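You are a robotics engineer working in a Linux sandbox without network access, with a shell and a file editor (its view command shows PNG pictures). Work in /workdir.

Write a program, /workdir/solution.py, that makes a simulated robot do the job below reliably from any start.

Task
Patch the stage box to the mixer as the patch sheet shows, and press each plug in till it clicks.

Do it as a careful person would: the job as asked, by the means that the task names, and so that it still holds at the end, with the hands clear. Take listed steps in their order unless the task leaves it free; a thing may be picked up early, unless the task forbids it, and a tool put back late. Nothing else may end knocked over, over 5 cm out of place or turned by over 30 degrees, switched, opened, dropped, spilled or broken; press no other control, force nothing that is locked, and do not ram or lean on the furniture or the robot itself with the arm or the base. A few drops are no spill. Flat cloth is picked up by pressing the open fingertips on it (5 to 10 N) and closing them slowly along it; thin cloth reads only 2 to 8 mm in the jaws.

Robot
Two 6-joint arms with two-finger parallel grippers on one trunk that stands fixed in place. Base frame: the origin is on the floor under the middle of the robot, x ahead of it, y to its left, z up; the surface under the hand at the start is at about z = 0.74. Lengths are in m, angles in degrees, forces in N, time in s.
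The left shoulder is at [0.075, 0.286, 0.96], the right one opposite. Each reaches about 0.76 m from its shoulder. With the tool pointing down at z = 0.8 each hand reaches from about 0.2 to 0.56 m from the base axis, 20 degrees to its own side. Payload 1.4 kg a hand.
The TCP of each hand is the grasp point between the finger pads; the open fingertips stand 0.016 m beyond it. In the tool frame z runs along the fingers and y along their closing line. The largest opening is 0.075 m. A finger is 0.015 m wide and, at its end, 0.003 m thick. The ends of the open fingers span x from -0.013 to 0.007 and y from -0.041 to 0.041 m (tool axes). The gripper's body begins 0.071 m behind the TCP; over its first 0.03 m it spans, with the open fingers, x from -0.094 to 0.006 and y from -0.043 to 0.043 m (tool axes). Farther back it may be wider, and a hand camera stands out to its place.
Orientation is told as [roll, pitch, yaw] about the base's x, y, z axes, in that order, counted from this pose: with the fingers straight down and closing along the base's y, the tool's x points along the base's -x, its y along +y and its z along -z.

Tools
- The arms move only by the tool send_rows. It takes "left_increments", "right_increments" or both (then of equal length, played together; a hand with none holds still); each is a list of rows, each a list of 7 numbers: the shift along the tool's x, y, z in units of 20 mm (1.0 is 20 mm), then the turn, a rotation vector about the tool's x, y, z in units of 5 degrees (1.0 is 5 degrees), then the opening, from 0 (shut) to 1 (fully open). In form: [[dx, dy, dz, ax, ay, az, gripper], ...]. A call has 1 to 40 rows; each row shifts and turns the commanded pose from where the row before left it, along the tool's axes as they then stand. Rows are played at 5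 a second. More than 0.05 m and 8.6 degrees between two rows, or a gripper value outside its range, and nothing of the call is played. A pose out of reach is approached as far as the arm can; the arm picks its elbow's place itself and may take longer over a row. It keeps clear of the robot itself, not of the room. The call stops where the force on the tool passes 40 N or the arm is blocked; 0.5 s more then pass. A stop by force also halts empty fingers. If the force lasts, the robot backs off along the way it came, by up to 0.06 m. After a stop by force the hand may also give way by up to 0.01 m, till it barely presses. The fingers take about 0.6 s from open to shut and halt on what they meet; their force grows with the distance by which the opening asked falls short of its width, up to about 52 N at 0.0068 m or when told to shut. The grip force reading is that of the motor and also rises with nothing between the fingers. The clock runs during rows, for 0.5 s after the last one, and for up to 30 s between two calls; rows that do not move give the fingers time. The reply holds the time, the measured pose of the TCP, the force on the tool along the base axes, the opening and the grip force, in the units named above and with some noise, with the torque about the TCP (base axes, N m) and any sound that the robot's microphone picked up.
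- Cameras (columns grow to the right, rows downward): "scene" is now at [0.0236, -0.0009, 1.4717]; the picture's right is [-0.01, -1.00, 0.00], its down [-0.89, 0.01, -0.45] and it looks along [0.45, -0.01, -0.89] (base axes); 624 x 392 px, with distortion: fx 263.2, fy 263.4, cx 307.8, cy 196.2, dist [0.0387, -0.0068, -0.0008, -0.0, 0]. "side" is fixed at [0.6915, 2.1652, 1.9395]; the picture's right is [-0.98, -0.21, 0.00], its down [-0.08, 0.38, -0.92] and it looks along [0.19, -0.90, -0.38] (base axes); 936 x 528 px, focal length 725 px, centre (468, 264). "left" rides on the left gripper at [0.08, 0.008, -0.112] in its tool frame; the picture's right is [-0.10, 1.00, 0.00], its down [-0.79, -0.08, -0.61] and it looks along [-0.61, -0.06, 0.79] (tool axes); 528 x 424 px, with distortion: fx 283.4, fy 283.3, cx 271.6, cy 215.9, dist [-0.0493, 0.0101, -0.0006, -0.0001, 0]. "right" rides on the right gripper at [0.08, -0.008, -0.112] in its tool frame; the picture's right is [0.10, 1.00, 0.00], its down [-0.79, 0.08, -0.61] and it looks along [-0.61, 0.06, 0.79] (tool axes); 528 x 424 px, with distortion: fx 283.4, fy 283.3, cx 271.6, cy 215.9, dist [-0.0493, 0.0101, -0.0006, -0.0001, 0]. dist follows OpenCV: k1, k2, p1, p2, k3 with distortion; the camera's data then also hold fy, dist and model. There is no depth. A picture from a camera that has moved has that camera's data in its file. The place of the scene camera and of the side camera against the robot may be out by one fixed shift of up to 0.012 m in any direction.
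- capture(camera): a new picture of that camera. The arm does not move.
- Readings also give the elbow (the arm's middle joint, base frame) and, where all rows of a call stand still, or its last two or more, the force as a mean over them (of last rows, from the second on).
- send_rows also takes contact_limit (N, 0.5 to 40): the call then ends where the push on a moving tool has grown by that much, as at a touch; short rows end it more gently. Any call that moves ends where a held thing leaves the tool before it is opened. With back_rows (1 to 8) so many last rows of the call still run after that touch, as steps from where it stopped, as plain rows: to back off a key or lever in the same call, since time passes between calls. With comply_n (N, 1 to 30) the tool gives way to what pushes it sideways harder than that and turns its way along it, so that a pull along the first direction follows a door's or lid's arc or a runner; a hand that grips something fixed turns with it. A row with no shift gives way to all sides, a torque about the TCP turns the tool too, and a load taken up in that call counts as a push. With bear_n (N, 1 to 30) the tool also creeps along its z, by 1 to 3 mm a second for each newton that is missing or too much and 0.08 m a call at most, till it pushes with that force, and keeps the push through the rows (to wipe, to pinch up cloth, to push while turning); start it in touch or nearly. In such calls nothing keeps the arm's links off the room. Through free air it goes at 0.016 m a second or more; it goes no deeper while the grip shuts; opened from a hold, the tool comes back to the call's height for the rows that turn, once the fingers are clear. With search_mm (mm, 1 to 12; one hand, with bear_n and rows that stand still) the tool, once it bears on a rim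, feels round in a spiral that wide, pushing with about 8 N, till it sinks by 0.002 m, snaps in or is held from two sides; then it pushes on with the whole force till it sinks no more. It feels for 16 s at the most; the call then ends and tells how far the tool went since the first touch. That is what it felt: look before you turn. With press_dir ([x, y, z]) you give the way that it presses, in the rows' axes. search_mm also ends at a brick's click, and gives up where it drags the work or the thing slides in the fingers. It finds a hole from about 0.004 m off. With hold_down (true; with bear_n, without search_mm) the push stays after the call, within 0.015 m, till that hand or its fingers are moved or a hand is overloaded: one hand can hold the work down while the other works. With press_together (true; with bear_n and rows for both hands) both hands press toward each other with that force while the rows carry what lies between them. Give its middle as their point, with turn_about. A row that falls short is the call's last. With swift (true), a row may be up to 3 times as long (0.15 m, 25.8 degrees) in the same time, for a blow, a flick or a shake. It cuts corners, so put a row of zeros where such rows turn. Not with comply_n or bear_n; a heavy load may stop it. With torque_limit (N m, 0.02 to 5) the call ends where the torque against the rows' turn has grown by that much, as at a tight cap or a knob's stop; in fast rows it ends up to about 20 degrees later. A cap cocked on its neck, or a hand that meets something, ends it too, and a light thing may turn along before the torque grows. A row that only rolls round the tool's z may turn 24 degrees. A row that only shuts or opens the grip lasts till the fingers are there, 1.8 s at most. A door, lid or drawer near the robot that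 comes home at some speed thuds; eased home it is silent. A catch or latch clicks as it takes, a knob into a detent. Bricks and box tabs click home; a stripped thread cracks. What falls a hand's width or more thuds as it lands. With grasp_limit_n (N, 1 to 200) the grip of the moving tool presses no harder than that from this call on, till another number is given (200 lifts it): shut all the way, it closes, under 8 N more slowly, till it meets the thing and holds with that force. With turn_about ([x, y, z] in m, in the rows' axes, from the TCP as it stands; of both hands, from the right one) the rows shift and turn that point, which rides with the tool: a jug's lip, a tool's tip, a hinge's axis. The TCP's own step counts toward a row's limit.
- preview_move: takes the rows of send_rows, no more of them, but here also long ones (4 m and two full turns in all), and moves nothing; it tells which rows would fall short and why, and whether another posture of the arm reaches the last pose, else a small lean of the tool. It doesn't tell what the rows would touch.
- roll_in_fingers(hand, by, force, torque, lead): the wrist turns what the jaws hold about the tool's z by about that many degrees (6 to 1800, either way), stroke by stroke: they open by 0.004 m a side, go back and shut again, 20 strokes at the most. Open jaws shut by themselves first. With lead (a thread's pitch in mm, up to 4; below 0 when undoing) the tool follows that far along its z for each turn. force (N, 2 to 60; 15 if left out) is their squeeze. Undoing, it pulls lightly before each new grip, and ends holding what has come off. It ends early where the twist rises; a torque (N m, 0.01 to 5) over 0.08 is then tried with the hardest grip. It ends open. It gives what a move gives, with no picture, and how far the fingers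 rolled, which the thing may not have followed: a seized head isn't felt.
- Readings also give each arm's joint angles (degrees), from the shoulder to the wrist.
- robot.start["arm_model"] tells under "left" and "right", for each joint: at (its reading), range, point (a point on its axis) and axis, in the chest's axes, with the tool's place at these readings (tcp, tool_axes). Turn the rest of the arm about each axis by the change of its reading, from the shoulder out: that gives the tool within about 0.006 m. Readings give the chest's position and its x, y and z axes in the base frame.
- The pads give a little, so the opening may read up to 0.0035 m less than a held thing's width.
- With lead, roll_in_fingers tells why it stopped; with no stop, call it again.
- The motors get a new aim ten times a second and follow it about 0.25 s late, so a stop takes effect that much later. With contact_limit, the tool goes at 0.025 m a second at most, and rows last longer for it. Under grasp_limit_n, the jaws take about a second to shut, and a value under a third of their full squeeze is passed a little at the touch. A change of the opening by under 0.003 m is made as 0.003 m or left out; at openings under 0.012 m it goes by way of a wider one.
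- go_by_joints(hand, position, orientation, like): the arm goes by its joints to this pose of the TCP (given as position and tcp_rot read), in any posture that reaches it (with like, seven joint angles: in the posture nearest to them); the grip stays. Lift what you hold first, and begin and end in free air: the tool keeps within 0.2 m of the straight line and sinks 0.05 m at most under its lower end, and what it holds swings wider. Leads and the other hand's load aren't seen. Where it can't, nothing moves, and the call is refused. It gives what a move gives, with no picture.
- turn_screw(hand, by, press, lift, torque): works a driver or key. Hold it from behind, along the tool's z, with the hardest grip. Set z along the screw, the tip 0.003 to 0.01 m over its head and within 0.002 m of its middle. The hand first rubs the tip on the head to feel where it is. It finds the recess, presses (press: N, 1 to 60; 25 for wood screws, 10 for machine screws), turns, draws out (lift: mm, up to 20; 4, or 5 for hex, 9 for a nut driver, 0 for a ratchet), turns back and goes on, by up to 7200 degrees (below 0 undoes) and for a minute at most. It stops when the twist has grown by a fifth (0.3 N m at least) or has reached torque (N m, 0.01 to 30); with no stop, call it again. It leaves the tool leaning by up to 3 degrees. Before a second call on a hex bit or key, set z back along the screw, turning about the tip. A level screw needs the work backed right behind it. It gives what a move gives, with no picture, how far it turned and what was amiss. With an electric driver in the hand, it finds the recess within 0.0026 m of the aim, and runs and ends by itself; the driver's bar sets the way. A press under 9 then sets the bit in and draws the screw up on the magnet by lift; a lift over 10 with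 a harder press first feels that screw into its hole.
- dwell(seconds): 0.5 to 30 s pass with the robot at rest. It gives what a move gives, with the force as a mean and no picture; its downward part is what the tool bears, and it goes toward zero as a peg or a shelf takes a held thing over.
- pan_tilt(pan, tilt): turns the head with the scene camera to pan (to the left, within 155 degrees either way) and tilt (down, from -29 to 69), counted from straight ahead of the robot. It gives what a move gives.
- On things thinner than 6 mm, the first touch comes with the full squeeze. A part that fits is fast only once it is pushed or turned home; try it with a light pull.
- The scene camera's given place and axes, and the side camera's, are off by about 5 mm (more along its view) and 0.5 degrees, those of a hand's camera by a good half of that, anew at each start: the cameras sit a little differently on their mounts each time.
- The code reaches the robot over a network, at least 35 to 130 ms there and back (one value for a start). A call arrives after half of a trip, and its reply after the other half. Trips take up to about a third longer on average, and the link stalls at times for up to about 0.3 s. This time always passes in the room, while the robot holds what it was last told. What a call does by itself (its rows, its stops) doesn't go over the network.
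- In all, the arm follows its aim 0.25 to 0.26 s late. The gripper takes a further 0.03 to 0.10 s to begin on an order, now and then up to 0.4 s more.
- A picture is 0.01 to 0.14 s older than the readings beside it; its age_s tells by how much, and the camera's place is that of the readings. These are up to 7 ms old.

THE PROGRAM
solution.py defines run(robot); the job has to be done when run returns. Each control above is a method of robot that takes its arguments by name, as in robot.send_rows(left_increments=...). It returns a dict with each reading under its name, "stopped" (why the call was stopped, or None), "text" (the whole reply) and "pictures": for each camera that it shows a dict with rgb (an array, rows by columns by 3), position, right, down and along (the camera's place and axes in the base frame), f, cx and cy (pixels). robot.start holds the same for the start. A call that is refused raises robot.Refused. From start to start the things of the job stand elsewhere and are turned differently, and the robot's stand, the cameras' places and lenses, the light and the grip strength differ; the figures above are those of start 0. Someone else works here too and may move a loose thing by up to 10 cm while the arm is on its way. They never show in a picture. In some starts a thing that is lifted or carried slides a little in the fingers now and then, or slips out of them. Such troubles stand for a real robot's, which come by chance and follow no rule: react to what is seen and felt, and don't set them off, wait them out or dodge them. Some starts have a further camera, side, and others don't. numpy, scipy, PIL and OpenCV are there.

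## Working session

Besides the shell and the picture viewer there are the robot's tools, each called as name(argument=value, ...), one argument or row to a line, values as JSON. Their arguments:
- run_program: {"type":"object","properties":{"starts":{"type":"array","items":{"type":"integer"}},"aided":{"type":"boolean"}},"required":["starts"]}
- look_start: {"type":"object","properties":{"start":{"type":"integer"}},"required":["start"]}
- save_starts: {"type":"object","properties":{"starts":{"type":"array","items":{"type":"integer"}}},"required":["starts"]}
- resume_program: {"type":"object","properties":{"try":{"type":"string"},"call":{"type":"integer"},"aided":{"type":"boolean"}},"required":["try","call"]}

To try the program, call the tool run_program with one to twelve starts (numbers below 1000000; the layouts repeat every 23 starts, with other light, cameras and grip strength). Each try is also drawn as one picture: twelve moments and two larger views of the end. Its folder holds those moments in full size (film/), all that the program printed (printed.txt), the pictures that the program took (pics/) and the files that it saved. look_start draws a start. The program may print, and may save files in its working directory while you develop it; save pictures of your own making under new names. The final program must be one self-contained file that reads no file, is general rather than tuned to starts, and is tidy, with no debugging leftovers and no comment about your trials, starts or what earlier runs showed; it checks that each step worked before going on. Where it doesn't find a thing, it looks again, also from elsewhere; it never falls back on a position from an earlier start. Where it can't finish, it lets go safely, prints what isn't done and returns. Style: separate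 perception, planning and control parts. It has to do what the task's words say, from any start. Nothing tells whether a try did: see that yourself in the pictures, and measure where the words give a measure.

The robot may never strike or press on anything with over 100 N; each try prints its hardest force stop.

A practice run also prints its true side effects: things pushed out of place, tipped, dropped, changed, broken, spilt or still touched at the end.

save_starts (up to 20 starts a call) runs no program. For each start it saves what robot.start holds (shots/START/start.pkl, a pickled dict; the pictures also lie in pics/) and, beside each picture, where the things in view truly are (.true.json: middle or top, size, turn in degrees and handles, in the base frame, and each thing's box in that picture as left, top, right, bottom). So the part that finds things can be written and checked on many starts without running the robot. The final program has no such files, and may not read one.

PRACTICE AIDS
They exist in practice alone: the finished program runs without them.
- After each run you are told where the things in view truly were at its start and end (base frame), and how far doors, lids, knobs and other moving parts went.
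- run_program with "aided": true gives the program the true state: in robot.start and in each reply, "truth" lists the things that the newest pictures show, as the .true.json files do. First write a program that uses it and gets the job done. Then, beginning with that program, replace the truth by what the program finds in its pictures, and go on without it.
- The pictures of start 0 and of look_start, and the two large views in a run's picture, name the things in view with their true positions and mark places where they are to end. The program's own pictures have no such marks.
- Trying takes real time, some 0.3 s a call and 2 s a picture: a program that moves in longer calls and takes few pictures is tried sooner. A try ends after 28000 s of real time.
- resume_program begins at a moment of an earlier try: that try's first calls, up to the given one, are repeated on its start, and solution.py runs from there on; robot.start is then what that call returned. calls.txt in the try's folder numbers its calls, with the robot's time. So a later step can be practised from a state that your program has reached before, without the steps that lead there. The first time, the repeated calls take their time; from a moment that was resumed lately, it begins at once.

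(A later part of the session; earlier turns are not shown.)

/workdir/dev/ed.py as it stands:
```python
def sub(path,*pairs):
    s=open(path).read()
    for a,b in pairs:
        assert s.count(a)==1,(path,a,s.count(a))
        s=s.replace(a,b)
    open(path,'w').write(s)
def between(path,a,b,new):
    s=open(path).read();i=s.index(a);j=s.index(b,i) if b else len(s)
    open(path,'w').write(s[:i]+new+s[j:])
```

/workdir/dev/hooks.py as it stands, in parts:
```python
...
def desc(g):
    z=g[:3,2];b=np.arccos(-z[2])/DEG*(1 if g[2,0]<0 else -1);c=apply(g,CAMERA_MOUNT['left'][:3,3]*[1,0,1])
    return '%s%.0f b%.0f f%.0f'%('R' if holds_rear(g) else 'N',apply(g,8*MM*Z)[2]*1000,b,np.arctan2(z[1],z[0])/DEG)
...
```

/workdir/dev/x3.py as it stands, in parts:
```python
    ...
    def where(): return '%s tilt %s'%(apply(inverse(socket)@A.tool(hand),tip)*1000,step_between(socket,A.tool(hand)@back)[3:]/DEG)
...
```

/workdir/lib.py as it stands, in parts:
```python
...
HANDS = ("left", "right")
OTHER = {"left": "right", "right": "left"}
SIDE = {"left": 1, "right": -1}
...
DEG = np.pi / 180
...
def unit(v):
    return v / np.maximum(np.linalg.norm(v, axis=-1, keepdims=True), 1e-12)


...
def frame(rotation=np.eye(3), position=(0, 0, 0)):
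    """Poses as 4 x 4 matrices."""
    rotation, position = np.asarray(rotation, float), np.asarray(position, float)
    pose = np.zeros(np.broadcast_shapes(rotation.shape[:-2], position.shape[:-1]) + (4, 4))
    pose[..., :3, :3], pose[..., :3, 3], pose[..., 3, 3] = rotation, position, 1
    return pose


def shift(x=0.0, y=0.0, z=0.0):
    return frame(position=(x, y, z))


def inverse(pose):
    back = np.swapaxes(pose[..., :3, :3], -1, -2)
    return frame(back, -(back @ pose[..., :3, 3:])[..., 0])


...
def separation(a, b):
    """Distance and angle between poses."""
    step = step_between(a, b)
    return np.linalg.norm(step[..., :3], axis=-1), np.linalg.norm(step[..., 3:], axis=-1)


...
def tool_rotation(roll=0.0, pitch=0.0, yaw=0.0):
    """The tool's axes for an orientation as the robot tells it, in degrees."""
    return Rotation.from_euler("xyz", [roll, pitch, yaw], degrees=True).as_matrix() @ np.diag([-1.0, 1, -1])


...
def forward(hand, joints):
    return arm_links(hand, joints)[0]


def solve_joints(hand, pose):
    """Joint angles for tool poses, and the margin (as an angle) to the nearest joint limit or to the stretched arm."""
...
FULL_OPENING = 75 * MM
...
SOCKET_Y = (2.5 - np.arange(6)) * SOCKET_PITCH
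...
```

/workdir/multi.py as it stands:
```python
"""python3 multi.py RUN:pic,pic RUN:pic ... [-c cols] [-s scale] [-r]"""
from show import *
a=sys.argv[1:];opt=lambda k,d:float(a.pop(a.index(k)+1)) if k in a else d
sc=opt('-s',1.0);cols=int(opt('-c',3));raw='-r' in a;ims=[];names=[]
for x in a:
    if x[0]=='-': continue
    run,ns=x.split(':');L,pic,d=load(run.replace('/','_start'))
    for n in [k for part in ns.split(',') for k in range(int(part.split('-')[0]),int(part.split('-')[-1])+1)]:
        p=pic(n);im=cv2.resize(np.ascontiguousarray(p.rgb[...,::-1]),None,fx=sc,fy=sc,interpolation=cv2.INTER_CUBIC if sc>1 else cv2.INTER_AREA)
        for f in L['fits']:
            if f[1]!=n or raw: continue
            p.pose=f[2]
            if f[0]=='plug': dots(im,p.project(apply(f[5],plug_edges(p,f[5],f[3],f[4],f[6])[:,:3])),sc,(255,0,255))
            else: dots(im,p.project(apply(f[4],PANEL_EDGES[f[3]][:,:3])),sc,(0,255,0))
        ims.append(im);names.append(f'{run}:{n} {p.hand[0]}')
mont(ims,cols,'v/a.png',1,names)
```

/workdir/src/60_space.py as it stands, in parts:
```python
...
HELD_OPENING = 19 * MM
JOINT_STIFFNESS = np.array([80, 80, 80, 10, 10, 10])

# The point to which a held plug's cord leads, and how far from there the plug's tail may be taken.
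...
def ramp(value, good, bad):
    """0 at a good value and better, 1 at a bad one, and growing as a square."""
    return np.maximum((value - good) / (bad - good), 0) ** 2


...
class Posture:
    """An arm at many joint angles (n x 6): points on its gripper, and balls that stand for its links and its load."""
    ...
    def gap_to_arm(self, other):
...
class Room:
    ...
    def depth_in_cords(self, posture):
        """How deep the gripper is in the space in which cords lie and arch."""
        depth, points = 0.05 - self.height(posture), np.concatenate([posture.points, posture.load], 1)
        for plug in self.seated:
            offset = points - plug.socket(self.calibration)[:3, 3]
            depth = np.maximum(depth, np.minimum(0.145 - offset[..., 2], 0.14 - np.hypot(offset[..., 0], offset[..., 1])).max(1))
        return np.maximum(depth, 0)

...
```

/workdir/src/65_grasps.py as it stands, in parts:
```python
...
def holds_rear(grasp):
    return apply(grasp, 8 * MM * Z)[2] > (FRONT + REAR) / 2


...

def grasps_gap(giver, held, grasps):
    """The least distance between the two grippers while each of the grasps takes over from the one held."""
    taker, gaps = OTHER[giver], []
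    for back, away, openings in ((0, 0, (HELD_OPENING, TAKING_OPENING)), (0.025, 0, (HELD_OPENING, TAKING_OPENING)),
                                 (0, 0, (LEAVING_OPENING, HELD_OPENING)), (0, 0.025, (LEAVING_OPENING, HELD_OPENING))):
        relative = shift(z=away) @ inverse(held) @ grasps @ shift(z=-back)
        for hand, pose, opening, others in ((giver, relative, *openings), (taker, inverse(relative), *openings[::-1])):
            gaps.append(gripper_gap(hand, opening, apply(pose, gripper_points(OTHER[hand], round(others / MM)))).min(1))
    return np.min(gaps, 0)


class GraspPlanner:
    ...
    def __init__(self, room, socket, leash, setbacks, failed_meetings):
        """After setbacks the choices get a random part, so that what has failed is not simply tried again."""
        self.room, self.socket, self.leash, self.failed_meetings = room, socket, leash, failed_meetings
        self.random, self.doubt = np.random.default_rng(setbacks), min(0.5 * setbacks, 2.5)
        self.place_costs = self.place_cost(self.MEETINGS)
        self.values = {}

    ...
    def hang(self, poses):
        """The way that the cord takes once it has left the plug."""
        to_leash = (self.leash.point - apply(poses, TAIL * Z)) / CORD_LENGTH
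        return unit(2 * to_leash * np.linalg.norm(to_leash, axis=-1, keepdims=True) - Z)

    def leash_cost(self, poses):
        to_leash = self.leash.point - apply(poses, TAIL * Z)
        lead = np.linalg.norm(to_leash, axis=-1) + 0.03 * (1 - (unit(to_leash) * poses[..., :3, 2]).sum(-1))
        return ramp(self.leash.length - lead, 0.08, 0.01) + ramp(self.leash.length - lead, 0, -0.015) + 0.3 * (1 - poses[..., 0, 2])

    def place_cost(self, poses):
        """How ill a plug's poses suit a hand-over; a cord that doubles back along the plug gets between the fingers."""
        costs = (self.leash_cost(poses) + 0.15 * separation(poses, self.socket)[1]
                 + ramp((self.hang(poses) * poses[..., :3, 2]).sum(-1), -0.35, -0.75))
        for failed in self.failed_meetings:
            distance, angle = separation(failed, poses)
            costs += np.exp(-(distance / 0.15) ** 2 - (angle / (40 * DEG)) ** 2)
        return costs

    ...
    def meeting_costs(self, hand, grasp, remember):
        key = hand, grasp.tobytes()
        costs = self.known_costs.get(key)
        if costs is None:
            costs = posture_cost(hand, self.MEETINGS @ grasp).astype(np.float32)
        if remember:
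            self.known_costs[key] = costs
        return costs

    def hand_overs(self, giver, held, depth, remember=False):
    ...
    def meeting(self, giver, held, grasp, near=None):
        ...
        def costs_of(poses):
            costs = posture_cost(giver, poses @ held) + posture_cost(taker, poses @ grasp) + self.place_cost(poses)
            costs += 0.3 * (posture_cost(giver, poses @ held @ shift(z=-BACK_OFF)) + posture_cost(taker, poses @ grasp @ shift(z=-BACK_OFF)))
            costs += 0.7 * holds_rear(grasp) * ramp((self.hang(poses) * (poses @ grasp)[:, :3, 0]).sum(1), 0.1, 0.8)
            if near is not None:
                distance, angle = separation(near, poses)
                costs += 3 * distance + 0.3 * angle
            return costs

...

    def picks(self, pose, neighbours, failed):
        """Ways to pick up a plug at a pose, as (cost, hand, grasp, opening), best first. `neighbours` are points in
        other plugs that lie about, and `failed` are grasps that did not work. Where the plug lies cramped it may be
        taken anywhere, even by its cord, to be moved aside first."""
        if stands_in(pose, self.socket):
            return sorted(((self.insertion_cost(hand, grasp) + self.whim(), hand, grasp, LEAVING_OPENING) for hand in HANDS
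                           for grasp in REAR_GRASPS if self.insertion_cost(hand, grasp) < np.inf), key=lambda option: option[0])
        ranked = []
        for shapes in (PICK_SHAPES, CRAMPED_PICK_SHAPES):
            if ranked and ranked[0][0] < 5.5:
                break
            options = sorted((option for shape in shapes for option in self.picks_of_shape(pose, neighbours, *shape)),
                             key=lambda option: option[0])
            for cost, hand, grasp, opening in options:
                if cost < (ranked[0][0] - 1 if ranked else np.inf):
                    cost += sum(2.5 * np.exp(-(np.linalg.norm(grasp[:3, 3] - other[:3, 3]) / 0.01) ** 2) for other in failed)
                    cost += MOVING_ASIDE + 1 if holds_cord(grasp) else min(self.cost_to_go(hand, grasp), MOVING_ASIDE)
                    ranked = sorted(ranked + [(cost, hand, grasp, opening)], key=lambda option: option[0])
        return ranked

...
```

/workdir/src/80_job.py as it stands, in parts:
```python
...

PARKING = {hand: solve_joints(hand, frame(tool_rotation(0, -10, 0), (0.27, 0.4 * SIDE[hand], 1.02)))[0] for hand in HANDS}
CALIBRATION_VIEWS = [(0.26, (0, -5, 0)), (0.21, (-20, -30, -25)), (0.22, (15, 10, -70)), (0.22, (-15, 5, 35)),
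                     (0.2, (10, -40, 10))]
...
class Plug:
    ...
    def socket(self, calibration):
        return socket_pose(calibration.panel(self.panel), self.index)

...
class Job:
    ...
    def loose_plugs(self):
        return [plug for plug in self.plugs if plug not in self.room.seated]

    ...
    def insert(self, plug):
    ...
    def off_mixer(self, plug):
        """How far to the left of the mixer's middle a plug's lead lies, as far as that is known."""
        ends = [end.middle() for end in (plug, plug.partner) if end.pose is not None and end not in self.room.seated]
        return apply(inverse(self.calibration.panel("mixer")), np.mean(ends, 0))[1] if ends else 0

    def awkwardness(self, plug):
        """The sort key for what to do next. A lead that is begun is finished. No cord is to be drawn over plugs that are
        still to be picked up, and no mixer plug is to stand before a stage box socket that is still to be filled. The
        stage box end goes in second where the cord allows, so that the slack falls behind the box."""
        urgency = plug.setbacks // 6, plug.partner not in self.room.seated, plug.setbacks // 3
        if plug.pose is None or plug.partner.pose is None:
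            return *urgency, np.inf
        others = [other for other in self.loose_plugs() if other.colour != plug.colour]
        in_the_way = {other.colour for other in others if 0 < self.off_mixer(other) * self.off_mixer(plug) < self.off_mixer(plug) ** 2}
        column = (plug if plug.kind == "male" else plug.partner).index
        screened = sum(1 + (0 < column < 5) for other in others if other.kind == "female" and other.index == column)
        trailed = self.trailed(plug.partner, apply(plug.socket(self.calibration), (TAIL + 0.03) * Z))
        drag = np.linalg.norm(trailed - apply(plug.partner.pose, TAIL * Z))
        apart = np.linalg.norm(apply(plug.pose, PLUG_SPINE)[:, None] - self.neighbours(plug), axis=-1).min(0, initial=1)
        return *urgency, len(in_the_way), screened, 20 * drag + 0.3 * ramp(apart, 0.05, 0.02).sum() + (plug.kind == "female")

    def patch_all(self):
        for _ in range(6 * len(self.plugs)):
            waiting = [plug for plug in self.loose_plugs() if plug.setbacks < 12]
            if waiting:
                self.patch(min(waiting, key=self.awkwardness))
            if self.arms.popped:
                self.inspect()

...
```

```bash
cd /workdir && cat src/35_plugs.py | sed -n 4,261p
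```

```text
# A plug's frame lies on its axis where the nose meets the body: z toward the cord, the white stripe toward -x.

KINDS = ("female", "male")
PANEL_OF = {"female": "stage box", "male": "mixer"}
NOSE_LENGTH, NOSE_RADIUS = {"female": 11 * MM, "male": 13.9 * MM}, {"female": 8.9 * MM, "male": 7.9 * MM}
HOME_DEPTH = {"female": 9.9 * MM, "male": 11.8 * MM}
PLUG_RADIUS, BAND_RADIUS, BOOT_RADII = 9.9 * MM, 10.15 * MM, (9.6 * MM, 4.4 * MM)
BAND, TAIL = (22.85 * MM, 40.65 * MM), 57.2 * MM
STRIPE, STRIPE_HALF_WIDTH, STRIPE_RADIUS = (3.2 * MM, 37.8 * MM), 1.7 * MM, 10.05 * MM
AT_BAND = shift(z=np.mean(BAND))
SILVER = 0.4


def plug_edges(picture, pose, colour, kind, with_stripe, with_nose=True):
    """The edges of a plug that the picture should show."""
    eye = apply(inverse(pose), picture.pose[:3, 3])
    bearing, distance = np.arctan2(eye[1], eye[0]), max(np.hypot(*eye[:2]), 0.02)
    edges, mix, silver = Edges(), COLOUR_MIXES[colour], kind == "male"
    tip = -NOSE_LENGTH[kind]

    def outline(ends, radii, count, sign, **more):
        taper = (radii[0] - radii[1]) / (ends[1] - ends[0])
        cosine = (radii[0] - taper * (eye[2] - ends[0])) / distance
        for out in ring(bearing + np.arccos(cosine) * np.array([-1, 1])) if abs(cosine) < 0.6 else ():
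            if not (with_stripe and out[0] < -0.85 and radii[1] >= PLUG_RADIUS):
                a, b = (radius * out + z * Z for radius, z in zip(radii, ends))
                edges.add(a + np.linspace(0.15, 0.85, count)[:, None] * (b - a), unit(b - a), sign * out, **more)

    def arc(z, radius, angles, way, **more):
        edges.add(radius * ring(angles) + z * Z, np.cross(Z, ring(angles)), way * Z, **more)

    plain = dict(either=True, weight=0.3 if silver else 0.6)
    outline((tip, 0), [NOSE_RADIUS[kind]] * 2, 4, 1, **plain)
    outline((0, BAND[0]), [PLUG_RADIUS] * 2, 8, 1, **plain)
    outline(BAND, [BAND_RADIUS] * 2, 7, -1, mix=mix)
    outline((BAND[1], TAIL), BOOT_RADII, 4, 1, weight=0.6)
    near = bearing + np.linspace(-1.1, 1.1, 11)
    bare = near[np.cos(near) > -0.85] if with_stripe else near
    arc(BAND[0], BAND_RADIUS, bare, 1, mix=mix)
    arc(BAND[1], BAND_RADIUS - 0.7 * MM, bare, -1, mix=mix)
    arc(tip, NOSE_RADIUS[kind] - 0.5 * MM, near + np.pi * (eye[2] < tip), -1, **plain)
    if silver and eye[2] < tip - 0.5 * distance:
        arc(tip, NOSE_RADIUS[kind] - 0.5 * MM, near, -1, **plain)
    if abs(eye[2] - TAIL) < 0.35 * distance:
        arc(TAIL, BOOT_RADII[1], bearing + np.array([-0.25, 0, 0.25]), 1, mix=mix, weight=0.6)
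    frontal = np.clip(-2.5 * np.cos(bearing) - 0.5, 0, 1)
    for z, way in zip(STRIPE, (1, -1)) if with_stripe and frontal else ():
        edges.add(z * Z - STRIPE_RADIUS * X, Y, way * Z, mix=np.eye(3)[np.argmin(mix)], weight=4 * frontal)
        edges.add(np.linspace(STRIPE[0] + 2 * MM, STRIPE[1] - 2 * MM, 15)[:, None] * Z - STRIPE_RADIUS * X
                  + way * STRIPE_HALF_WIDTH * Y, Z, -way * Y, weight=frontal)
    table = edges.table()
    points = apply(pose, table[:, :3])
    return table[picture.shows(points) & ~picture.under_cords(points, colour) & (with_nose | (table[:, 2] > 0))]


class Likeness:
    """How much a picture looks like a plug of some colour at each of many poses. It is sampled on a grid that is laid
    round the plug's near side, so the plug's roll does not matter."""

    ALONG = np.array([-9, -4, 6, 11, 16, 20, 25.5, 28.5, 31.5, 34.5, 37, 44.5, 48.5, 52.5, 61, 66]) * MM
    ACROSS = np.r_[-13, np.arange(-9, 9.1, 1.2), 13] * MM
    NOSE, BODY, BAND, BOOT, CORD = slice(0, 2), slice(2, 6), slice(6, 11), slice(11, 14), slice(14, 16)

    def __init__(self, picture, poses, colour, unhidden=False):
        axis, origin = poses[:, :3, 2], poses[:, :3, 3]
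        sight = picture.pose[:3, 3] - origin
        side = unit(np.cross(axis, sight))
        near = np.cross(side, axis)
        radius = np.interp(self.ALONG, (-2 * MM, 0, BAND[1], TAIL, 0.06), (8 * MM, 0.01, 0.01, 4 * MM, 2 * MM))
        bulge = np.sqrt(np.maximum(radius[:, None] ** 2 - self.ACROSS ** 2, 0))
        grid = np.stack(np.broadcast_arrays(self.ALONG[:, None], self.ACROSS, bulge), -1)
        points = origin[:, None] + grid.reshape(-1, 3) @ np.stack([axis, side, near], 1)
        self.shown = np.ones(bulge.shape, bool) if unhidden else picture.shows(points[0]).reshape(bulge.shape)
        values = picture.sample(picture.project(points), picture.shade(colour)).reshape((-1,) + bulge.shape + (4,))
        coloured, bright, pale, covered = np.moveaxis(values, -1, 0)
        inner, core, outer = np.abs(self.ACROSS) < 8 * MM, np.abs(self.ACROSS) < 3.5 * MM, np.abs(self.ACROSS) > 0.012

        level = np.maximum(self._mean(bright, self.BAND, inner, 0.5), 0.12)
        ridge = (pale[:, :, 3:-3] - 0.5 * (pale[:, :, 1:-5] + pale[:, :, 5:-1])) / level[:, None, None]
        weights = self.shown[:, 3:-3] * np.array([0] * 2 + [1] * 4 + [1.5] * 5 + [0] * 5)[:, None]
        stripe = ((np.minimum(ridge, 0.6) * weights).sum(1) / np.maximum(weights.sum(0), 5)).max(1)

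        front = np.where((self.shown & inner)[:6], bright[:, :6], np.nan).reshape(len(poses), -1)
        shown = np.isfinite(front[0]).sum()
        self.front = np.sort(front)[:, int(0.4 * shown)] / np.sqrt(level) * (1 if shown >= 20 else np.nan)
        self.band = self._mean(coloured, self.BAND, inner)
        self.score = (np.minimum(self.band, 0.5) * 2 + self.band - self._mean(coloured, self.BAND, outer)
                      - 2 * self._mean(coloured, self.BODY, inner) - 2 * self._mean(coloured, self.BOOT, core)
                      + np.clip(1.4 - 2 * self._mean(bright * (1 - 0.7 * covered), self.BOOT, core, 0.4 * level) / level, -1, 0.7)
                      + 0.7 * np.minimum(self._mean(coloured, self.CORD, core, 0.3) * 2, 1) + 1.5 * stripe)

    def _mean(self, values, rows, columns, otherwise=0.0):
        shown = self.shown[rows] & columns
        return values[:, rows][:, shown].mean(1) if shown.sum() >= 3 else np.zeros(len(values)) + otherwise


def refine_likeness(picture, colour, prior, stiffness, rounds=4, count=300):
    """Searches round a pose, as far as its information matrix allows, for the best likeness to a plug."""
    random = np.random.default_rng(0)
    root = np.linalg.cholesky(np.linalg.inv(stiffness))
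    centre, shape = np.zeros(6), 1.3 * np.eye(6)
    for _ in range(rounds):
        draws = np.vstack([centre, centre + random.normal(size=(count, 6)) @ shape.T])
        steps = draws @ root.T
        pivoted = np.c_[steps[:, :3] + np.cross(steps[:, 3:], AT_BAND[:3, 3]), steps[:, 3:] * (1, 1, 0)]
        poses = prior @ AT_BAND @ step_pose(pivoted) @ inverse(AT_BAND)
        score = Likeness(picture, poses, colour).score - 0.02 * (draws ** 2).sum(1)
        best = np.argsort(-score)[:count // 15]
        centre, shape = draws[best[0]], np.linalg.cholesky(0.7 * np.cov(draws[best].T) + 0.05 * shape @ shape.T)
    return poses[best]


def find_stripe(picture, pose, colour):
    """Goes round the near side of a plug's band for a gap in its colour; a glint, unlike the stripe, leaves the colour
    in the light. Returns the pose rolled to have its stripe there, and how clear the gap is, from 0 to 1."""
    eye = apply(inverse(pose), picture.pose[:3, 3])
    angles = np.arctan2(eye[1], eye[0]) + np.arange(-72, 73, 3) * DEG
    points = apply(pose, (BAND_RADIUS * ring(angles) + np.linspace(25, 36, 6)[:, None, None] * MM * Z).reshape(-1, 3))
    shown = picture.shows(points, 0.5 * MM).reshape(6, -1, 1)
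    light = (picture.sample(picture.project(points)).reshape(6, -1, 3) * shown).sum(0) / np.maximum(shown.sum(0), 1)
    mix, shown = np.array(COLOUR_MIXES[colour]), shown.sum((0, 2)) >= 2
    amount, apart = light @ mix / mix.clip(0).sum(), (angles - angles[:, None]) / DEG
    gap, *flanks = (shown & (np.abs(apart - middle) < width) for middle, width in ((0, 10), (-27, 8), (27, 8)))
    clearness = 1.0 * (gap.sum(1) >= 6)
    for values in (amount, amount / (light.max(1) + 0.004)):
        inside, *beside = (part @ values / np.maximum(part.sum(1), 1) for part in [gap] + flanks)
        beside = np.sort(np.where([flank.sum(1) >= 3 for flank in flanks], beside, np.max(beside, 0)), 0)
        clearness = np.minimum(clearness, 1 - np.clip(inside / np.maximum(beside.mean(0), 1e-4), 0, 1))
    clearness *= (beside[1] > 0.25) * np.clip(beside[0] / np.maximum(beside[1], 0.01) + 0.6, 0, 1)
    best = np.convolve(clearness, np.ones(3), "same").argmax()
    return pose @ frame(turn((angles[best] - np.pi) * Z)), clearness[best]


class PlugFit(Fit):
    """A plug's fit, with whether its stripe shows, its likeness score, and how bright its front is."""

    def __init__(self, fit, likeness, with_stripe):
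        self.__dict__.update(fit.__dict__, with_stripe=with_stripe)
        self.score, self.band, self.front = likeness.score[0], likeness.band[0], likeness.front[0]

    def kind(self):
        return None if np.isnan(self.front) else KINDS[int(self.front > SILVER)]

    def good(self):
        """Whether the fit bears out a plug that was expected there."""
        if self.count <= 15:
            return self.count > 9 and self.share > 0.8
        return (self.share > 0.62 and self.score > 2.0 or self.share > 0.75 and self.band > 0.3
                or self.share > 0.83 and self.count > 35 or self.share > 0.88 and self.count > 19)

    def convincing(self, least_score):
        """Whether the fit shows a plug where none was expected."""
        return self.share > 0.72 and self.count > 36 and self.score > least_score


def fit_plug(picture, colour, kind, prior, stiffness, with_nose=True, least_score=-np.inf):
    """Fits a plug near a pose with the given information matrix. Its kind may be None, for not known."""
    starts = refine_likeness(picture, colour, prior, stiffness)
    likeness = Likeness(picture, starts[:1], colour)
    if likeness.score[0] < least_score:
        return PlugFit(Fit(prior, np.zeros((6, 6)), 0.0, 0.0), likeness, False)
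    kind = kind or KINDS[int(likeness.front[0] > SILVER)]

    def attempt(pose, with_stripe, reaches):
        roll = step_between(prior, pose)[5]
        anchor = prior @ frame(turn(roll * Z)) if roll ** 2 * stiffness[5, 5] > 4 else prior
        fit = fit_pose(picture, lambda at: plug_edges(picture, at, colour, kind, with_stripe, with_nose), pose,
                       stiffness, reaches, anchor)
        step = step_between(anchor, fit.pose)
        return fit.merit - 0.3 * step @ stiffness @ step, fit, with_stripe

    def attempts(poses, reaches):
        for pose in poses:
            rolled, clearness = find_stripe(picture, pose, colour)
            striped = [attempt(rolled, True, reaches)] if clearness > 0.4 else []
            yield from striped
            if clearness < 0.75 or striped[0][1].share < 0.8:
                yield attempt(unrolled(pose, prior), False, reaches)

    def best(options):
        return max(options, key=lambda option: option[0])

    chosen = best(attempts([starts[0], starts[4], prior], (6, 4, 3, 2, 2)))
    if chosen[1].share < 0.9:
        sight = unit(apply(chosen[1].pose, AT_BAND[:3, 3]) - picture.pose[:3, 3])
        chosen = best([chosen, *attempts(frame(position=np.outer((-10, -5, 5, 10), sight * MM)) @ chosen[1].pose, (4, 3, 2, 2))])
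    _, fit, with_stripe = chosen
    rolled, clearness = find_stripe(picture, fit.pose, colour)
    if clearness < 0.3 if with_stripe else clearness > 0.55:
        _, fit, with_stripe = attempt(unrolled(fit.pose, prior) if with_stripe else rolled, not with_stripe, (3, 2, 2))
    return PlugFit(fit, Likeness(picture, fit.pose[None], colour), with_stripe)


def unrolled(pose, like):
    """A plug's pose, rolled about its axis to be as near as may be to another."""
    turned = pose[:3, :3].T @ like[:3, :3]
    return pose @ frame(turn(np.arctan2(turned[1, 0] - turned[0, 1], turned[0, 0] + turned[1, 1]) * Z))


def lying_poses(point, headings, slopes=0.0):
    """Poses of a plug with its band at a point and its stripe upward; the cord leaves toward each heading."""
    return frame(turn_about(Z, headings) @ turn_about(Y, np.pi / 2 - np.asarray(slopes)), point) @ inverse(AT_BAND)


def band_spots(picture, colour, height, count=40):
    """Pixels at which a patch of the colour is about as large as a plug's band would be at that height."""
    mask = picture.shade(colour)[..., 0]
    rows, columns = np.mgrid[0:picture.height:8, 0:picture.width:8]
    points = picture.on_level(np.c_[columns.ravel(), rows.ravel()], height)
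    sizes = picture.focal[0] * 2 * PLUG_RADIUS / ((points - picture.pose[:3, 3]) @ picture.pose[:3, 2])
    sizes = cv2.resize(sizes.reshape(rows.shape).astype(np.float32), mask.shape[::-1])
    merit = np.zeros_like(mask)
    for size in 13 * 1.4 ** np.arange(5):
        patch = cv2.GaussianBlur(mask, (0, 0), 0.3 * size) - cv2.GaussianBlur(mask, (0, 0), 0.9 * size)
        merit = np.where(np.abs(np.log(np.maximum(sizes, 1) / size)) < 0.18, patch, merit)
    spots = []
    while len(spots) < count:
        _, value, _, spot = cv2.minMaxLoc(merit)
        if value < 0.11:
            break
        cv2.circle(merit, spot, round(0.8 * float(sizes[spot[::-1]])), 0, -1)
        spots.append(spot)
    return spots


def guess_pose(picture, colour, spot, height, slopes):
    """The best likeness to a plug whose band shows at a pixel and is at about that height, and its pose."""
    headings, slopes, offsets = (a.ravel() for a in np.meshgrid(np.arange(0, 360, 15) * DEG, slopes, (-4 * MM, 0, 4 * MM)))
    poses = lying_poses(picture.on_level([spot], height + 6 * MM)[0], headings, slopes)
    side = unit(np.cross(poses[:, :3, 2], -picture.rays([spot])[0]))
    poses[:, :3, 3] += offsets[:, None] * side - 7 * MM * np.cross(side, poses[:, :3, 2])
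    scores = Likeness(picture, poses, colour, unhidden=True).score
    return scores.max(), poses[scores.argmax()]


def find_plugs(picture, colour, table, worth_trying, least_score):
    """The fits of all plugs of a colour that lie, lean or hang in a picture."""
    guesses = [(guess_pose(picture, colour, spot, table + PLUG_RADIUS, [0]),
                guess_pose(picture, colour, spot, table + 0.05, np.array([-30, 0, 40]) * DEG))
               for spot in band_spots(picture, colour, table + 0.025) if worth_trying(spot)]
    found = []
    for (flat_score, flat), (score, raised) in sorted(guesses, key=lambda guess: -max(guess[0][0], guess[1][0]))[:12]:
        band = apply(flat, AT_BAND[:3, 3])
        if max(flat_score, score) < 1.7 or any(np.linalg.norm(band - apply(fit.pose, AT_BAND[:3, 3])) < 0.012 for fit in found):
            continue
        lying = springs((2.5 * MM, 4 * MM, 4 * MM), (10 * DEG, 4 * DEG, 1.0), AT_BAND)
        fit = fit_plug(picture, colour, None, flat, lying, least_score=least_score - 0.1)
        if fit.share < 0.85 or not fit.convincing(least_score):
            sight = frame(raised[:3, :3].T @ facing(unit(band - picture.pose[:3, 3])), AT_BAND[:3, 3])
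            anywhere = springs((5 * MM, 5 * MM, 0.025), 22 * DEG, sight)
            other = fit_plug(picture, colour, None, raised, anywhere, least_score=least_score + 0.1)
            if other.convincing(least_score) and (other.merit > fit.merit + 12 or not fit.convincing(least_score)):
                fit = other
        if fit.convincing(least_score) and all(np.linalg.norm(fit.pose[:3, 3] - known.pose[:3, 3]) > 0.015 for known in found):
            found.append(fit)
    return found
```

```bash
cd /workdir && for a in 45:107 45:108 45:157 45:158 46:90 46:91 40:120 40:121; do grep "pic${a#*:} .* fit " runs/023_start${a%:*}/log.txt | cut -c1-130; done; python3 multi.py 023/45:108,158 023/46:91 023/40:121 -s 0.95 -c 4
```

```text
  pic107 right fit yellow female share 0.93 n36 sc3.5 fr0.41 st1 [-1.  -0.3 -0.2 -0.7  1.6  0.5] 
  pic108 right fit yellow female share 1.00 n43 sc2.1 fr0.26 st1 [  5.8   2.3   2.7   5.  -14.    0.8] 
  pic157 left fit red male share 0.74 n17 sc2.5 fr0.35 st0 [-1.1  0.  -0.8  0.4  2.8 -2.9] 
  pic158 left fit red male share 0.74 n17 sc2.3 fr0.36 st0 [ 0.7  0.1  0.  -0.2 -0.7 -0. ] 
  pic90 right fit green female share 0.71 n27 sc3.1 fr0.27 st0 [ 0.6 -0.2  0.5 -0.4 -1.1 -0. ] 
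  pic91 right fit green female share 0.71 n28 sc2.8 fr0.26 st0 [-2.   0.4 -0.5  0.6  2.9 -2.8] 
   pic120 right fit yellow female share 0.85 n51 sc3.9 fr0.23 st1 [ 4.9 -0.1 -0.1  0.1 -7.3 -1.5] 
  pic121 right fit yellow female share 0.86 n29 sc3.5 fr0.50 st1 [ 5.8  0.4 -0.8  0.4 -7.3 -0. ] 
```

View /workdir/v/a.png

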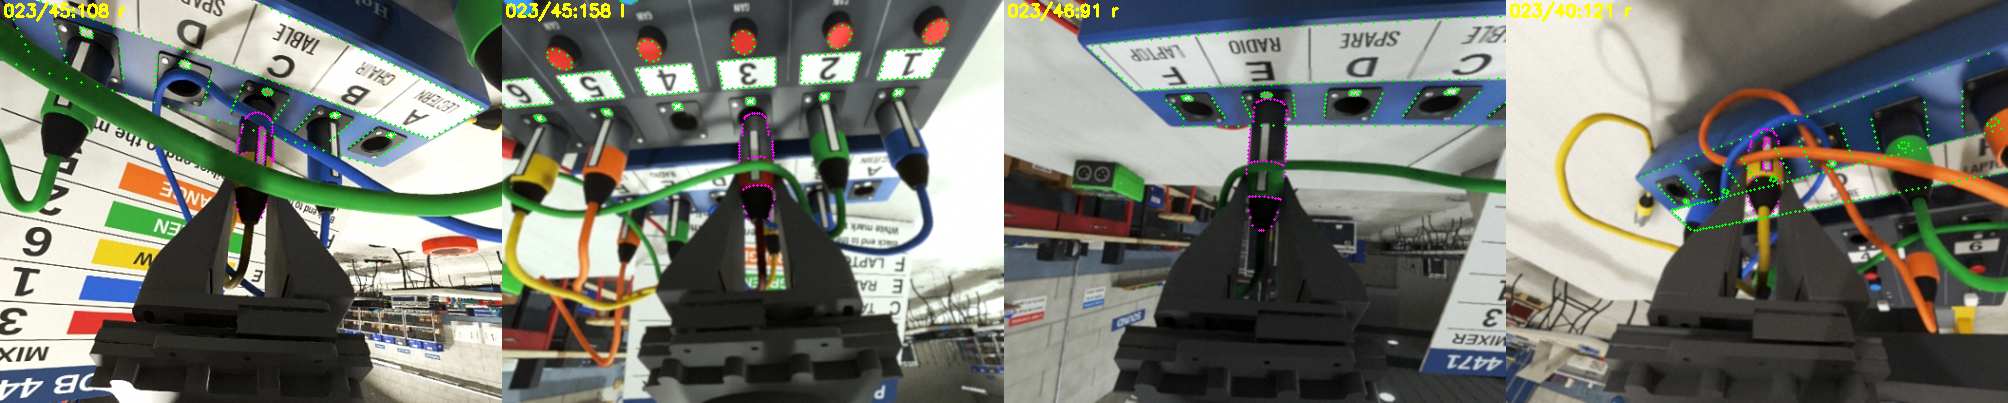

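```bash
cd /workdir && cp -r src src_023 && cat t47.py && grep -n "def under_cords" -A16 src/20_picture.py && grep -n "def shade" -A22 src/20_picture.py && sed -n 272,285p src/80_job.py
```

```text
"""offline dry run of the planner: order, grasps, routes"""
from t18 import *
from multiprocessing import Pool
def one(s):
    TT,cal,room=scene(s);J=Job.__new__(Job);J.calibration,J.room,J.plugs=cal,room,[]
    for col in SH:
        ends=[Plug(col,k,SOCKET_NAMES[PANEL_OF[k]][SH[col][i]]) for i,k in enumerate(KINDS)];ends[0].partner,ends[1].partner=ends[::-1];J.plugs+=ends
        for e in ends:
            if str(e) not in TT or str(e.partner) not in TT: return '%d missing'%s
            c,o=np.array(TT[str(e)]['centre']),np.array(TT[str(e.partner)]['centre']);d=(c-o)*np.sign(c[1]-o[1]);e.pose=lying_poses(c,np.arctan2(-d[0],d[1]))@shift(z=.009)
    txt='%2d x%.2f'%(s,cal.places[0][0]);t0=time.process_time()
    while J.loose_plugs():
        p=min(J.loose_plugs(),key=J.awkwardness);P=J.planner(p);ops=P.picks(p.pose,J.neighbours(p),[]);txt+=' |%s%s'%(p.colour[0],p.kind[0].upper())
        try:
            cost,h,g,op=ops[0];M=None;n=0
            while P.insertion_cost(h,g)>=max(3.5,P.cost_to_go(h,g)+.5):
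                g,M=P.next_hand_over(h,g);h=OTHER[h];n+=1
            txt+=' %.1f H%d %s%s %.1f'%(cost,n,h[0],desc(g)[3:5],P.insertion_cost(h,g))
            goal=P.socket@shift(z=.033)@g;a=solve_joints(h,M@g)[0]
            r=plan_route(room,h,a,solve_joints(h,goal)[0],HELD_OPENING,Posture(OTHER[h],PARKING[OTHER[h]],.03),g,J.leash)
            path=np.vstack([joint_line(x,y,DEG) for x,y in zip([a]+r,r)]);nose=apply(inverse(P.socket)@forward(h,path)@inverse(g),-.012*Z)
            txt+=' v%d/%.0f'%(len(r)-1,100*np.hypot(*nose[nose[:,2]<.09,:2].T).max())
        except (Trouble,IndexError) as e: txt+=' !!'+str(e)[:12]
        room.seated.append(p)
        if p.partner not in room.seated: p.partner.pose=frame(position=J.leash.point-apply(p.partner.pose,TAIL*Z))@p.partner.pose
    return txt+' %.0fs'%(time.process_time()-t0)
if __name__=='__main__':
    for t in Pool(4).map(one,list(map(int,sys.argv[1:]))): print(t)
51:    def under_cords(self, points, own_colour="blue"):
52-        return self.sample(self.project(points), self.shade(own_colour))[..., 3] > 0.5
53-
54-    def shows(self, points, margin=1.0 * MM):
55-        """Which points are in view and not behind a gripper."""
56-        seen = self.inside(self.project(points), 3)
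57-        for hand, tool, opening in self.grippers:
58-            back = inverse(tool)
59-            seen &= ~gripper_hides(hand, opening, apply(back, self.pose[:3, 3]), apply(back, points), margin)
60-        return seen
61-
62-    def project(self, points):
63-        """Pixels of points of the base frame; far outside the picture for those not in front of the lens."""
64-        local = (points - self.pose[:3, 3]) @ self.pose[:3, :3]
65-        depth = np.maximum(local[..., 2], 1e-6)
66-        x, y = np.clip(local[..., 0] / depth, -2, 2), np.clip(local[..., 1] / depth, -2, 2)
67-        k1, k2, p1, p2, k3 = self.distortion
39:    def shade(self, colour):
40-        """An image of how far each pixel has a lead's colour, with its brightness, its darkest channel, and whether it
41-        is on a cord of another colour. Blue cords are not told there, as the stage box is blue too."""
42-        if colour not in self._shades:
43-            hue, saturation, value = cv2.split(cv2.cvtColor(self.tones, cv2.COLOR_RGB2HSV))
44-            vivid = np.clip((saturation - 0.28) / 0.2, 0, 1) * np.clip((value - 0.1) / 0.08, 0, 1)
45-            low, high = HUES[colour]
46-            foreign = (vivid > 0.7) & ((hue - low + 6) % 360 > high - low + 12) & ((hue + 20) % 360 < 185)
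47-            foreign = cv2.dilate(cv2.erode(foreign.astype(np.float32), np.ones((3, 3))), np.ones((7, 7)))
48-            self._shades[colour] = np.dstack([vivid * ((hue - low) % 360 < high - low), value, self.tones.min(2), foreign])
49-        return self._shades[colour]
50-
51-    def under_cords(self, points, own_colour="blue"):
52-        return self.sample(self.project(points), self.shade(own_colour))[..., 3] > 0.5
53-
54-    def shows(self, points, margin=1.0 * MM):
55-        """Which points are in view and not behind a gripper."""
56-        seen = self.inside(self.project(points), 3)
57-        for hand, tool, opening in self.grippers:
58-            back = inverse(tool)
59-            seen &= ~gripper_hides(hand, opening, apply(back, self.pose[:3, 3]), apply(back, points), margin)
60-        return seen
61-
                home = socket_pose(panel.pose, plug.index) @ shift(z=NOSE_LENGTH[plug.kind] - HOME_DEPTH[plug.kind])
                fit = fit_plug(picture, plug.colour, plug.kind, home, springs((MM, MM, 5 * MM), 2 * DEG), with_nose=False)
                if fit.good() or fit.share > 0.55 and fit.count > 20:
                    heights[plug], plug.pose = step_between(home, fit.pose)[2], fit.pose
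        return heights

    def locate(self, plug):
        """Ends with the plug's pose known from a close look."""
        if plug.pose is not None and separation(plug.pose, plug.socket(self.calibration))[0] < 0.04:
            height = self.look_into_sockets([plug]).get(plug, np.inf)
            self.room.seated += [plug] * int(height < RAISED)
            if height < np.inf:
                return
        for _ in range(2):
```

```bash
cd /workdir && cat > dev/e1.py <<'E'
import sys;sys.path.insert(0,'dev')
from ed import *
sub('src/65_grasps.py',
('''def grasps_gap(giver''','''def drape_cost(hangs, grasp):
    """How far a cord that hangs these ways, in the plug's frame, comes to lie over the gripper, where it may hook on.
    From a grasp of the rear it is to fall straight out of the slot between the fingers."""
    fingers = grasp[:3, 2]
    if not holds_rear(grasp):
        return 0.5 * ramp(hangs @ fingers, 0, -0.7)
    return 1.2 * ramp(hangs @ unit(unit(Z - fingers[2] * fingers) + 0.85 * fingers), 0.9, 0.3)


def grasps_gap(giver'''),
('''        self.place_costs = self.place_cost(self.MEETINGS)
''','''        self.place_costs, self.hangs = self.place_cost(self.MEETINGS), self.hang(self.MEETINGS)
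'''),
('''        """The way that the cord takes once it has left the plug."""''','''        """The way that the cord takes once it has left the plug, in the plug's frame."""'''),
('''        return unit(2 * to_leash * np.linalg.norm(to_leash, axis=-1, keepdims=True) - Z)
''','''        ways = unit(2 * to_leash * np.linalg.norm(to_leash, axis=-1, keepdims=True) - Z)
        return (ways[:, None] @ poses[:, :3, :3])[:, 0]
'''),
('''        costs = (self.leash_cost(poses) + 0.15 * separation(poses, self.socket)[1]
                 + ramp((self.hang(poses) * poses[..., :3, 2]).sum(-1), -0.35, -0.75))
''','''        costs = self.leash_cost(poses) + 0.15 * separation(poses, self.socket)[1] + ramp(self.hang(poses)[:, 2], -0.35, -0.75)
'''),
('''            self.known_costs[key] = costs
        return costs
''','''            self.known_costs[key] = costs
        return costs + drape_cost(self.hangs, grasp)
'''),
('''            costs += 0.7 * holds_rear(grasp) * ramp((self.hang(poses) * (poses @ grasp)[:, :3, 0]).sum(1), 0.1, 0.8)
''','''            costs += drape_cost(self.hang(poses), held) + drape_cost(self.hang(poses), grasp)
'''),
('''    def picks(self, pose, neighbours, failed):''','''    def upright_place(self, hand, held, now):
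        """Joint angles at which the plug is turned as for its socket while its cord can still swing clear under it."""
        poses = frame(self.socket[:3, :3], self.MEETINGS[:1500, :3, 3] - 0.04 * Z)
        joints, margins = solve_joints(hand, poses @ held)
        costs = (self.leash_cost(poses) + 2 * separation(now, poses)[0] + 0.5 * ramp(margins, 20 * DEG, 5 * DEG)
                 + 3 * np.linalg.norm((poses[:, :3, 3] + 0.05 * X - self.leash.point)[:, :2], axis=1))
        order = np.argsort(np.where(margins > 4 * DEG, costs, np.inf))[:300]
        posture = Posture(hand, joints[order], HELD_OPENING, held)
        gap = np.minimum(self.room.gap(posture), posture.gap_to_arm(Posture(OTHER[hand], PARKING[OTHER[hand]], FULL_OPENING)))
        return joints[order[np.argmin(costs[order] + 5 * ramp(gap, 0.035, 0.015) + 20 * self.room.depth_in_cords(posture))]]

    def picks(self, pose, neighbours, failed):'''))
P='''PARKING = {hand: solve_joints(hand, frame(tool_rotation(0, -10, 0), (0.27, 0.4 * SIDE[hand], 1.02)))[0] for hand in HANDS}
'''
sub('src/60_space.py',('''JOINT_STIFFNESS = np.array([80, 80, 80, 10, 10, 10])
''','''JOINT_STIFFNESS = np.array([80, 80, 80, 10, 10, 10])
'''+P))
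sub('src/80_job.py',(P,''))
between('src/80_job.py','    def awkwardness(self, plug):','    def patch_all(self):','''    def crosses_row(self, female):
        """Whether a stage box plug's cord lies along most of the box for as long as its other end is loose."""
        return np.sign(self.off_mixer(female)) * SOCKET_Y[female.index] < -0.03

    def awkwardness(self, plug):
        """The sort key for what to do next. The stage box is filled first, while no plug stands before it and no slack
        lies on it, and no cord is drawn over a lead that is not begun. The mixer ends follow from the topmost cord down;
        only a cord that lies along the box is taken off it at once."""
        if plug.kind == "male":
            begun = plug.partner in self.room.seated
            stage, rest = 0 if begun and self.crosses_row(plug.partner) else 2, [-self.room.seated.index(plug.partner) if begun else 1]
        else:
            others = [other for other in self.loose_plugs() if other.kind == "female" and other is not plug]
            in_the_way = sum(0 < self.off_mixer(other) * self.off_mixer(plug) < self.off_mixer(plug) ** 2 for other in others)
            under_slack = sum((other.index - plug.index) * (other.index - plug.partner.index) <= 0 for other in others)
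            stage, rest = 1, [plug.pose is None, in_the_way, self.crosses_row(plug) * (1 + under_slack)]
        return plug.setbacks // 6, stage, plug.setbacks // 3, *rest

''')
E
cat dev/ed.py; python3 dev/e1.py && python3 build.py && python3 - <<'E'
import re
s=open('/workdir/t47.py').read()
s=s.replace("            goal=P.socket@shift(z=.033)@g;a=solve_joints(h,M@g)[0]\n","            goal=P.socket@shift(z=.033)@g;a=P.upright_place(h,g,M);V=forward(h,a)@inverse(g);i=lambda v:(v*100).round().astype(int);txt+=' %s h%s A%s M%s V%s'%(desc(g)[7:],(P.hang(M[None])[0]@g[:3,:3]).round(1),i(J.leash.point),i(M[:3,3]),i(V[:3,3]))\n").replace("' |%s%s'","'\\n%s%s'")
open('/workdir/t52.py','w').write(s)
E
python3 t52.py 0 3 7
```

```text
def sub(path,*pairs):
    s=open(path).read()
    for a,b in pairs:
        assert s.count(a)==1,(path,a,s.count(a))
        s=s.replace(a,b)
    open(path,'w').write(s)
def between(path,a,b,new):
    s=open(path).read();i=s.index(a);j=s.index(b,i) if b else len(s)
    open(path,'w').write(s[:i]+new+s[j:])
278 56
 0 x0.39
bF 1.6 H1 r32 0.0 0 h[-0.6 -0.4  0.6] A[40  5 75] M[34 11 88] V[35  8 90] v0/19
gF 3.8 H2 r45 0.0 0 h[-0.7 -0.6  0.3] A[ 28 -36  75] M[ 37 -20  98] V[ 33 -25  90] v0/13
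oF 4.2 H1 r19 0.2 0 h[-0.7 -0.3  0.6] A[39  7 75] M[38  8 98] V[35  7 89] v2/1
oM 3.3 H1 r19 0.0 -15 h[-0.8 -0.5  0.5] A[ 51 -24  85] M[41 -2 95] V[ 46 -23  95] v1/0
yF 4.6 H2 l45 1.5 -15 h[-0.8  0.5  0.4] A[34 18 75] M[ 42   6 100] V[32 16 91] v1/1
rF 2.4 H1 l45 0.4 -15 h[-0.5  0.5  0.7] A[ 47 -35  75] M[ 36 -23  95] V[ 38 -19  90] v2/0
rM 1.7 H1 l32 0.1 0 h[-0.7  0.5  0.6] A[51 -2 85] M[ 36 -11  96] V[40 -3 94] v1/1
yM 3.3 H1 r19 0.2 0 h[-0.7 -0.5  0.5] A[ 51 -11  85] M[33  5 95] V[ 45 -10  95] v1/0
gM 3.5 H2 r32 0.6 -30 h[-0.8 -0.5  0.3] A[ 51 -20  85] M[35 -6 97] V[ 46 -19  96] v2/0
bM 2.5 H1 l19 0.3 -15 h[-0.7  0.4  0.6] A[51 -6 85] M[ 37 -10  97] V[38 -3 95] v1/0 37s
 3 x0.46
bF 1.7 H1 r45 0.1 15 h[-0.4 -0.4  0.8] A[46 12 75] M[35 10 92] V[41 12 89] v0/20
gF 3.2 H2 r45 0.0 0 h[-0.8 -0.5  0.3] A[ 47 -33  75] M[ 42 -13  99] V[ 44 -26  91] v1/8
oF 2.6 H1 r45 0.5 30 h[-0.5 -0.4  0.8] A[43 13 75] M[31 16 87] V[38 12 91] v2/0
oM 4.8 H1 r32 0.0 -15 h[-0.7 -0.5  0.6] A[ 58 -17  85] M[39  1 93] V[ 48 -13  96] v1/0
yF 2.7 H1 r32 1.2 0 h[-0.8 -0.2  0.6] A[48 28 75] M[33 19 93] V[38 10 89] v1/23
rF 3.8 H1 l45 0.6 -45 h[-0.5  0.3  0.8] A[ 43 -25  75] M[ 30 -18  95] V[ 34 -24  89] v1/38
rM 2.3 H1 l45 0.0 0 h[-0.6  0.4  0.7] A[58  5 85] M[36 -2 95] V[46  6 95] v2/0
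yM 2.0 H1 r32 0.3 0 h[-0.5 -0.5  0.7] A[58 -4 85] M[41  2 96] V[48 -2 94] v1/1
gM 1.9 H1 l32 0.3 0 h[-0.7  0.4  0.7] A[ 58 -12  85] M[ 39 -10  97] V[44 -2 94] v1/0
bM 2.2 H1 r32 0.3 0 h[-0.7 -0.5  0.5] A[58  1 85] M[37  8 98] V[46 -1 95] v1/1 34s
 7 x0.45
bF 1.6 H1 r45 0.1 15 h[-0.5 -0.5  0.7] A[45 -1 75] M[36  5 91] V[39  0 89] v0/20
gF 3.4 H2 r45 0.0 0 h[-0.9 -0.4  0.3] A[ 37 -46  75] M[ 44 -26  99] V[ 35 -25  89] v1/22
oF 2.0 H1 r32 0.3 0 h[-0.6 -0.5  0.7] A[41  1 75] M[35  9 96] V[36  2 93] v3/3
oM 1.6 H1 r32 0.0 0 h[-0.6 -0.5  0.6] A[ 57 -29  85] M[42 -8 93] V[ 47 -23  95] v1/0
yF 4.6 H1 r19 0.9 0 h[-0.6 -0.5  0.6] A[42 15 75] M[39 15 98] V[34 10 88] v2/34
rF 3.2 H1 l45 0.7 -45 h[-0.6  0.2  0.7] A[ 50 -39  75] M[ 30 -27  89] V[ 35 -25  89] v2/29
rM 1.8 H1 l45 0.2 -15 h[-0.5  0.4  0.7] A[57 -7 85] M[37 -5 91] V[48 -6 94] v1/2
yM 1.9 H1 r32 0.3 0 h[-0.7 -0.5  0.5] A[ 57 -16  85] M[41  3 94] V[ 48 -13  96] v1/0
gM 2.5 H1 l45 0.5 -30 h[-0.6  0.4  0.8] A[ 57 -24  85] M[ 35 -20  94] V[ 47 -13  94] v1/0
bM 2.7 H1 l32 0.3 -15 h[-0.6  0.4  0.7] A[ 57 -11  85] M[ 39 -10  96] V[46 -2 95] v1/1 35s
```

```bash
cd /workdir && cat src/50_calibration.py | sed -n 1,50p; sed -n 1,78p src/10_geometry.py | grep -A3 "^def " | grep -v "^--" | cut -c1-140 | head -70
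```

```text
# ======================================================================================================================
# Perception: where the hands truly are
# ======================================================================================================================

def weight_torques(hand, joints):
    """Rough torques (N m) that the arm's weight puts on its joints."""
    tool, links = arm_links(hand, joints[..., None, :] + 1e-5 * np.eye(7, 6, -1))
    energy = 9.81 * (links[..., 1:, 2] @ (0.6, 0.5, 0.9, 0.75) + 0.35 * tool[..., 2, 3])
    return (energy[..., :1] - energy[..., 1:]) / 1e-5


class Calibration:
    """The errors of each arm (joint offsets, sag, the camera's seat) and the places of the panels, fitted together to
    all views of the panels. A panel that has been moved gets a new place."""

    SPREADS = np.r_[[2.5 * DEG] * 6, [0.15 * DEG] * 3, [0.5 * DEG] * 3, 2 * MM, 2 * MM, 3.5 * MM, [0.3 * DEG] * 3]

    def __init__(self):
        self.errors = np.zeros((2, 18))
        self.places = np.zeros((0, 4))
        self.place_of = {}
        self.sights = {hand: [] for hand in HANDS}
        self.mount_fits = {}

    def true_joints(self, hand, read, errors=None):
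        errors = self.errors[HANDS.index(hand)] if errors is None else errors
        return read + errors[:6] + errors[6:12] * weight_torques(hand, read)

    def read_joints(self, hand, true):
        return 2 * true - self.true_joints(hand, true)

    def mount(self, hand, errors=None):
        return CAMERA_MOUNT[hand] @ step_pose((self.errors[HANDS.index(hand)] if errors is None else errors)[12:])

    def panel(self, name):
        return self._place_poses(self.places)[self.place_of[name]]

    def table(self):
        return np.median(self.places[:, 2]) - PANEL_HEIGHT if len(self.places) else NOMINAL_TABLE

    @staticmethod
    def _place_poses(places):
        return frame(turn_about(Z, places[:, 3]), places[:, :3])

    def add_sight(self, hand, read, camera, name, fit, moved=False):
        """Takes in a panel's fit, made with the camera at the given pose and the joints as read."""
        if moved or name not in self.place_of:
            self.place_of[name] = len(self.places)
            self.places = np.vstack([self.places, [*fit.pose[:3, 3], np.arctan2(fit.pose[1, 0], fit.pose[0, 0])]])
        play = np.linalg.inv(springs(0.6 * MM, 0.12 * DEG, inverse(fit.pose) @ camera))
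def unit(v):
    return v / np.maximum(np.linalg.norm(v, axis=-1, keepdims=True), 1e-12)


def turn(vector):
    """Rotation matrices of rotation vectors."""
    vector = np.asarray(vector, float)
    return Rotation.from_rotvec(vector.reshape(-1, 3)).as_matrix().reshape(vector.shape[:-1] + (3, 3))
def turn_about(axis, angle):
    return turn(np.asarray(angle, float)[..., None] * axis)


def frame(rotation=np.eye(3), position=(0, 0, 0)):
    """Poses as 4 x 4 matrices."""
    rotation, position = np.asarray(rotation, float), np.asarray(position, float)
    pose = np.zeros(np.broadcast_shapes(rotation.shape[:-2], position.shape[:-1]) + (4, 4))
def shift(x=0.0, y=0.0, z=0.0):
    return frame(position=(x, y, z))


def inverse(pose):
    back = np.swapaxes(pose[..., :3, :3], -1, -2)
    return frame(back, -(back @ pose[..., :3, 3:])[..., 0])

def apply(pose, points):
    """Points (n x 3) or one point, carried by a pose or by each of many poses."""
    points = np.asarray(points, float)
    if points.ndim == 1:
def step_pose(step):
    """The pose of a shift and a rotation vector."""
    step = np.asarray(step, float)
    return frame(turn(step[..., 3:6]), step[..., :3])
def step_between(a, b):
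    """Shift and rotation vector that lead from pose a to pose b, in a's axes."""
    d = inverse(a) @ b
    vector = Rotation.from_matrix(d[..., :3, :3].reshape(-1, 3, 3)).as_rotvec()
def separation(a, b):
    """Distance and angle between poses."""
    step = step_between(a, b)
    return np.linalg.norm(step[..., :3], axis=-1), np.linalg.norm(step[..., 3:], axis=-1)
def straight_path(a, b, count):
    """Poses evenly spaced from a (left out) to b."""
    share = np.arange(1, count + 1)[:, None] / count
    step = step_between(a, b)
def facing(direction):
    """A rotation whose z axis is the given direction."""
    across = unit(np.cross(direction, X if abs(direction[0]) < 0.8 else Y))
    return np.c_[np.cross(across, direction), across, direction]
def tool_rotation(roll=0.0, pitch=0.0, yaw=0.0):
    """The tool's axes for an orientation as the robot tells it, in degrees."""
    return Rotation.from_euler("xyz", [roll, pitch, yaw], degrees=True).as_matrix() @ np.diag([-1.0, 1, -1])
```

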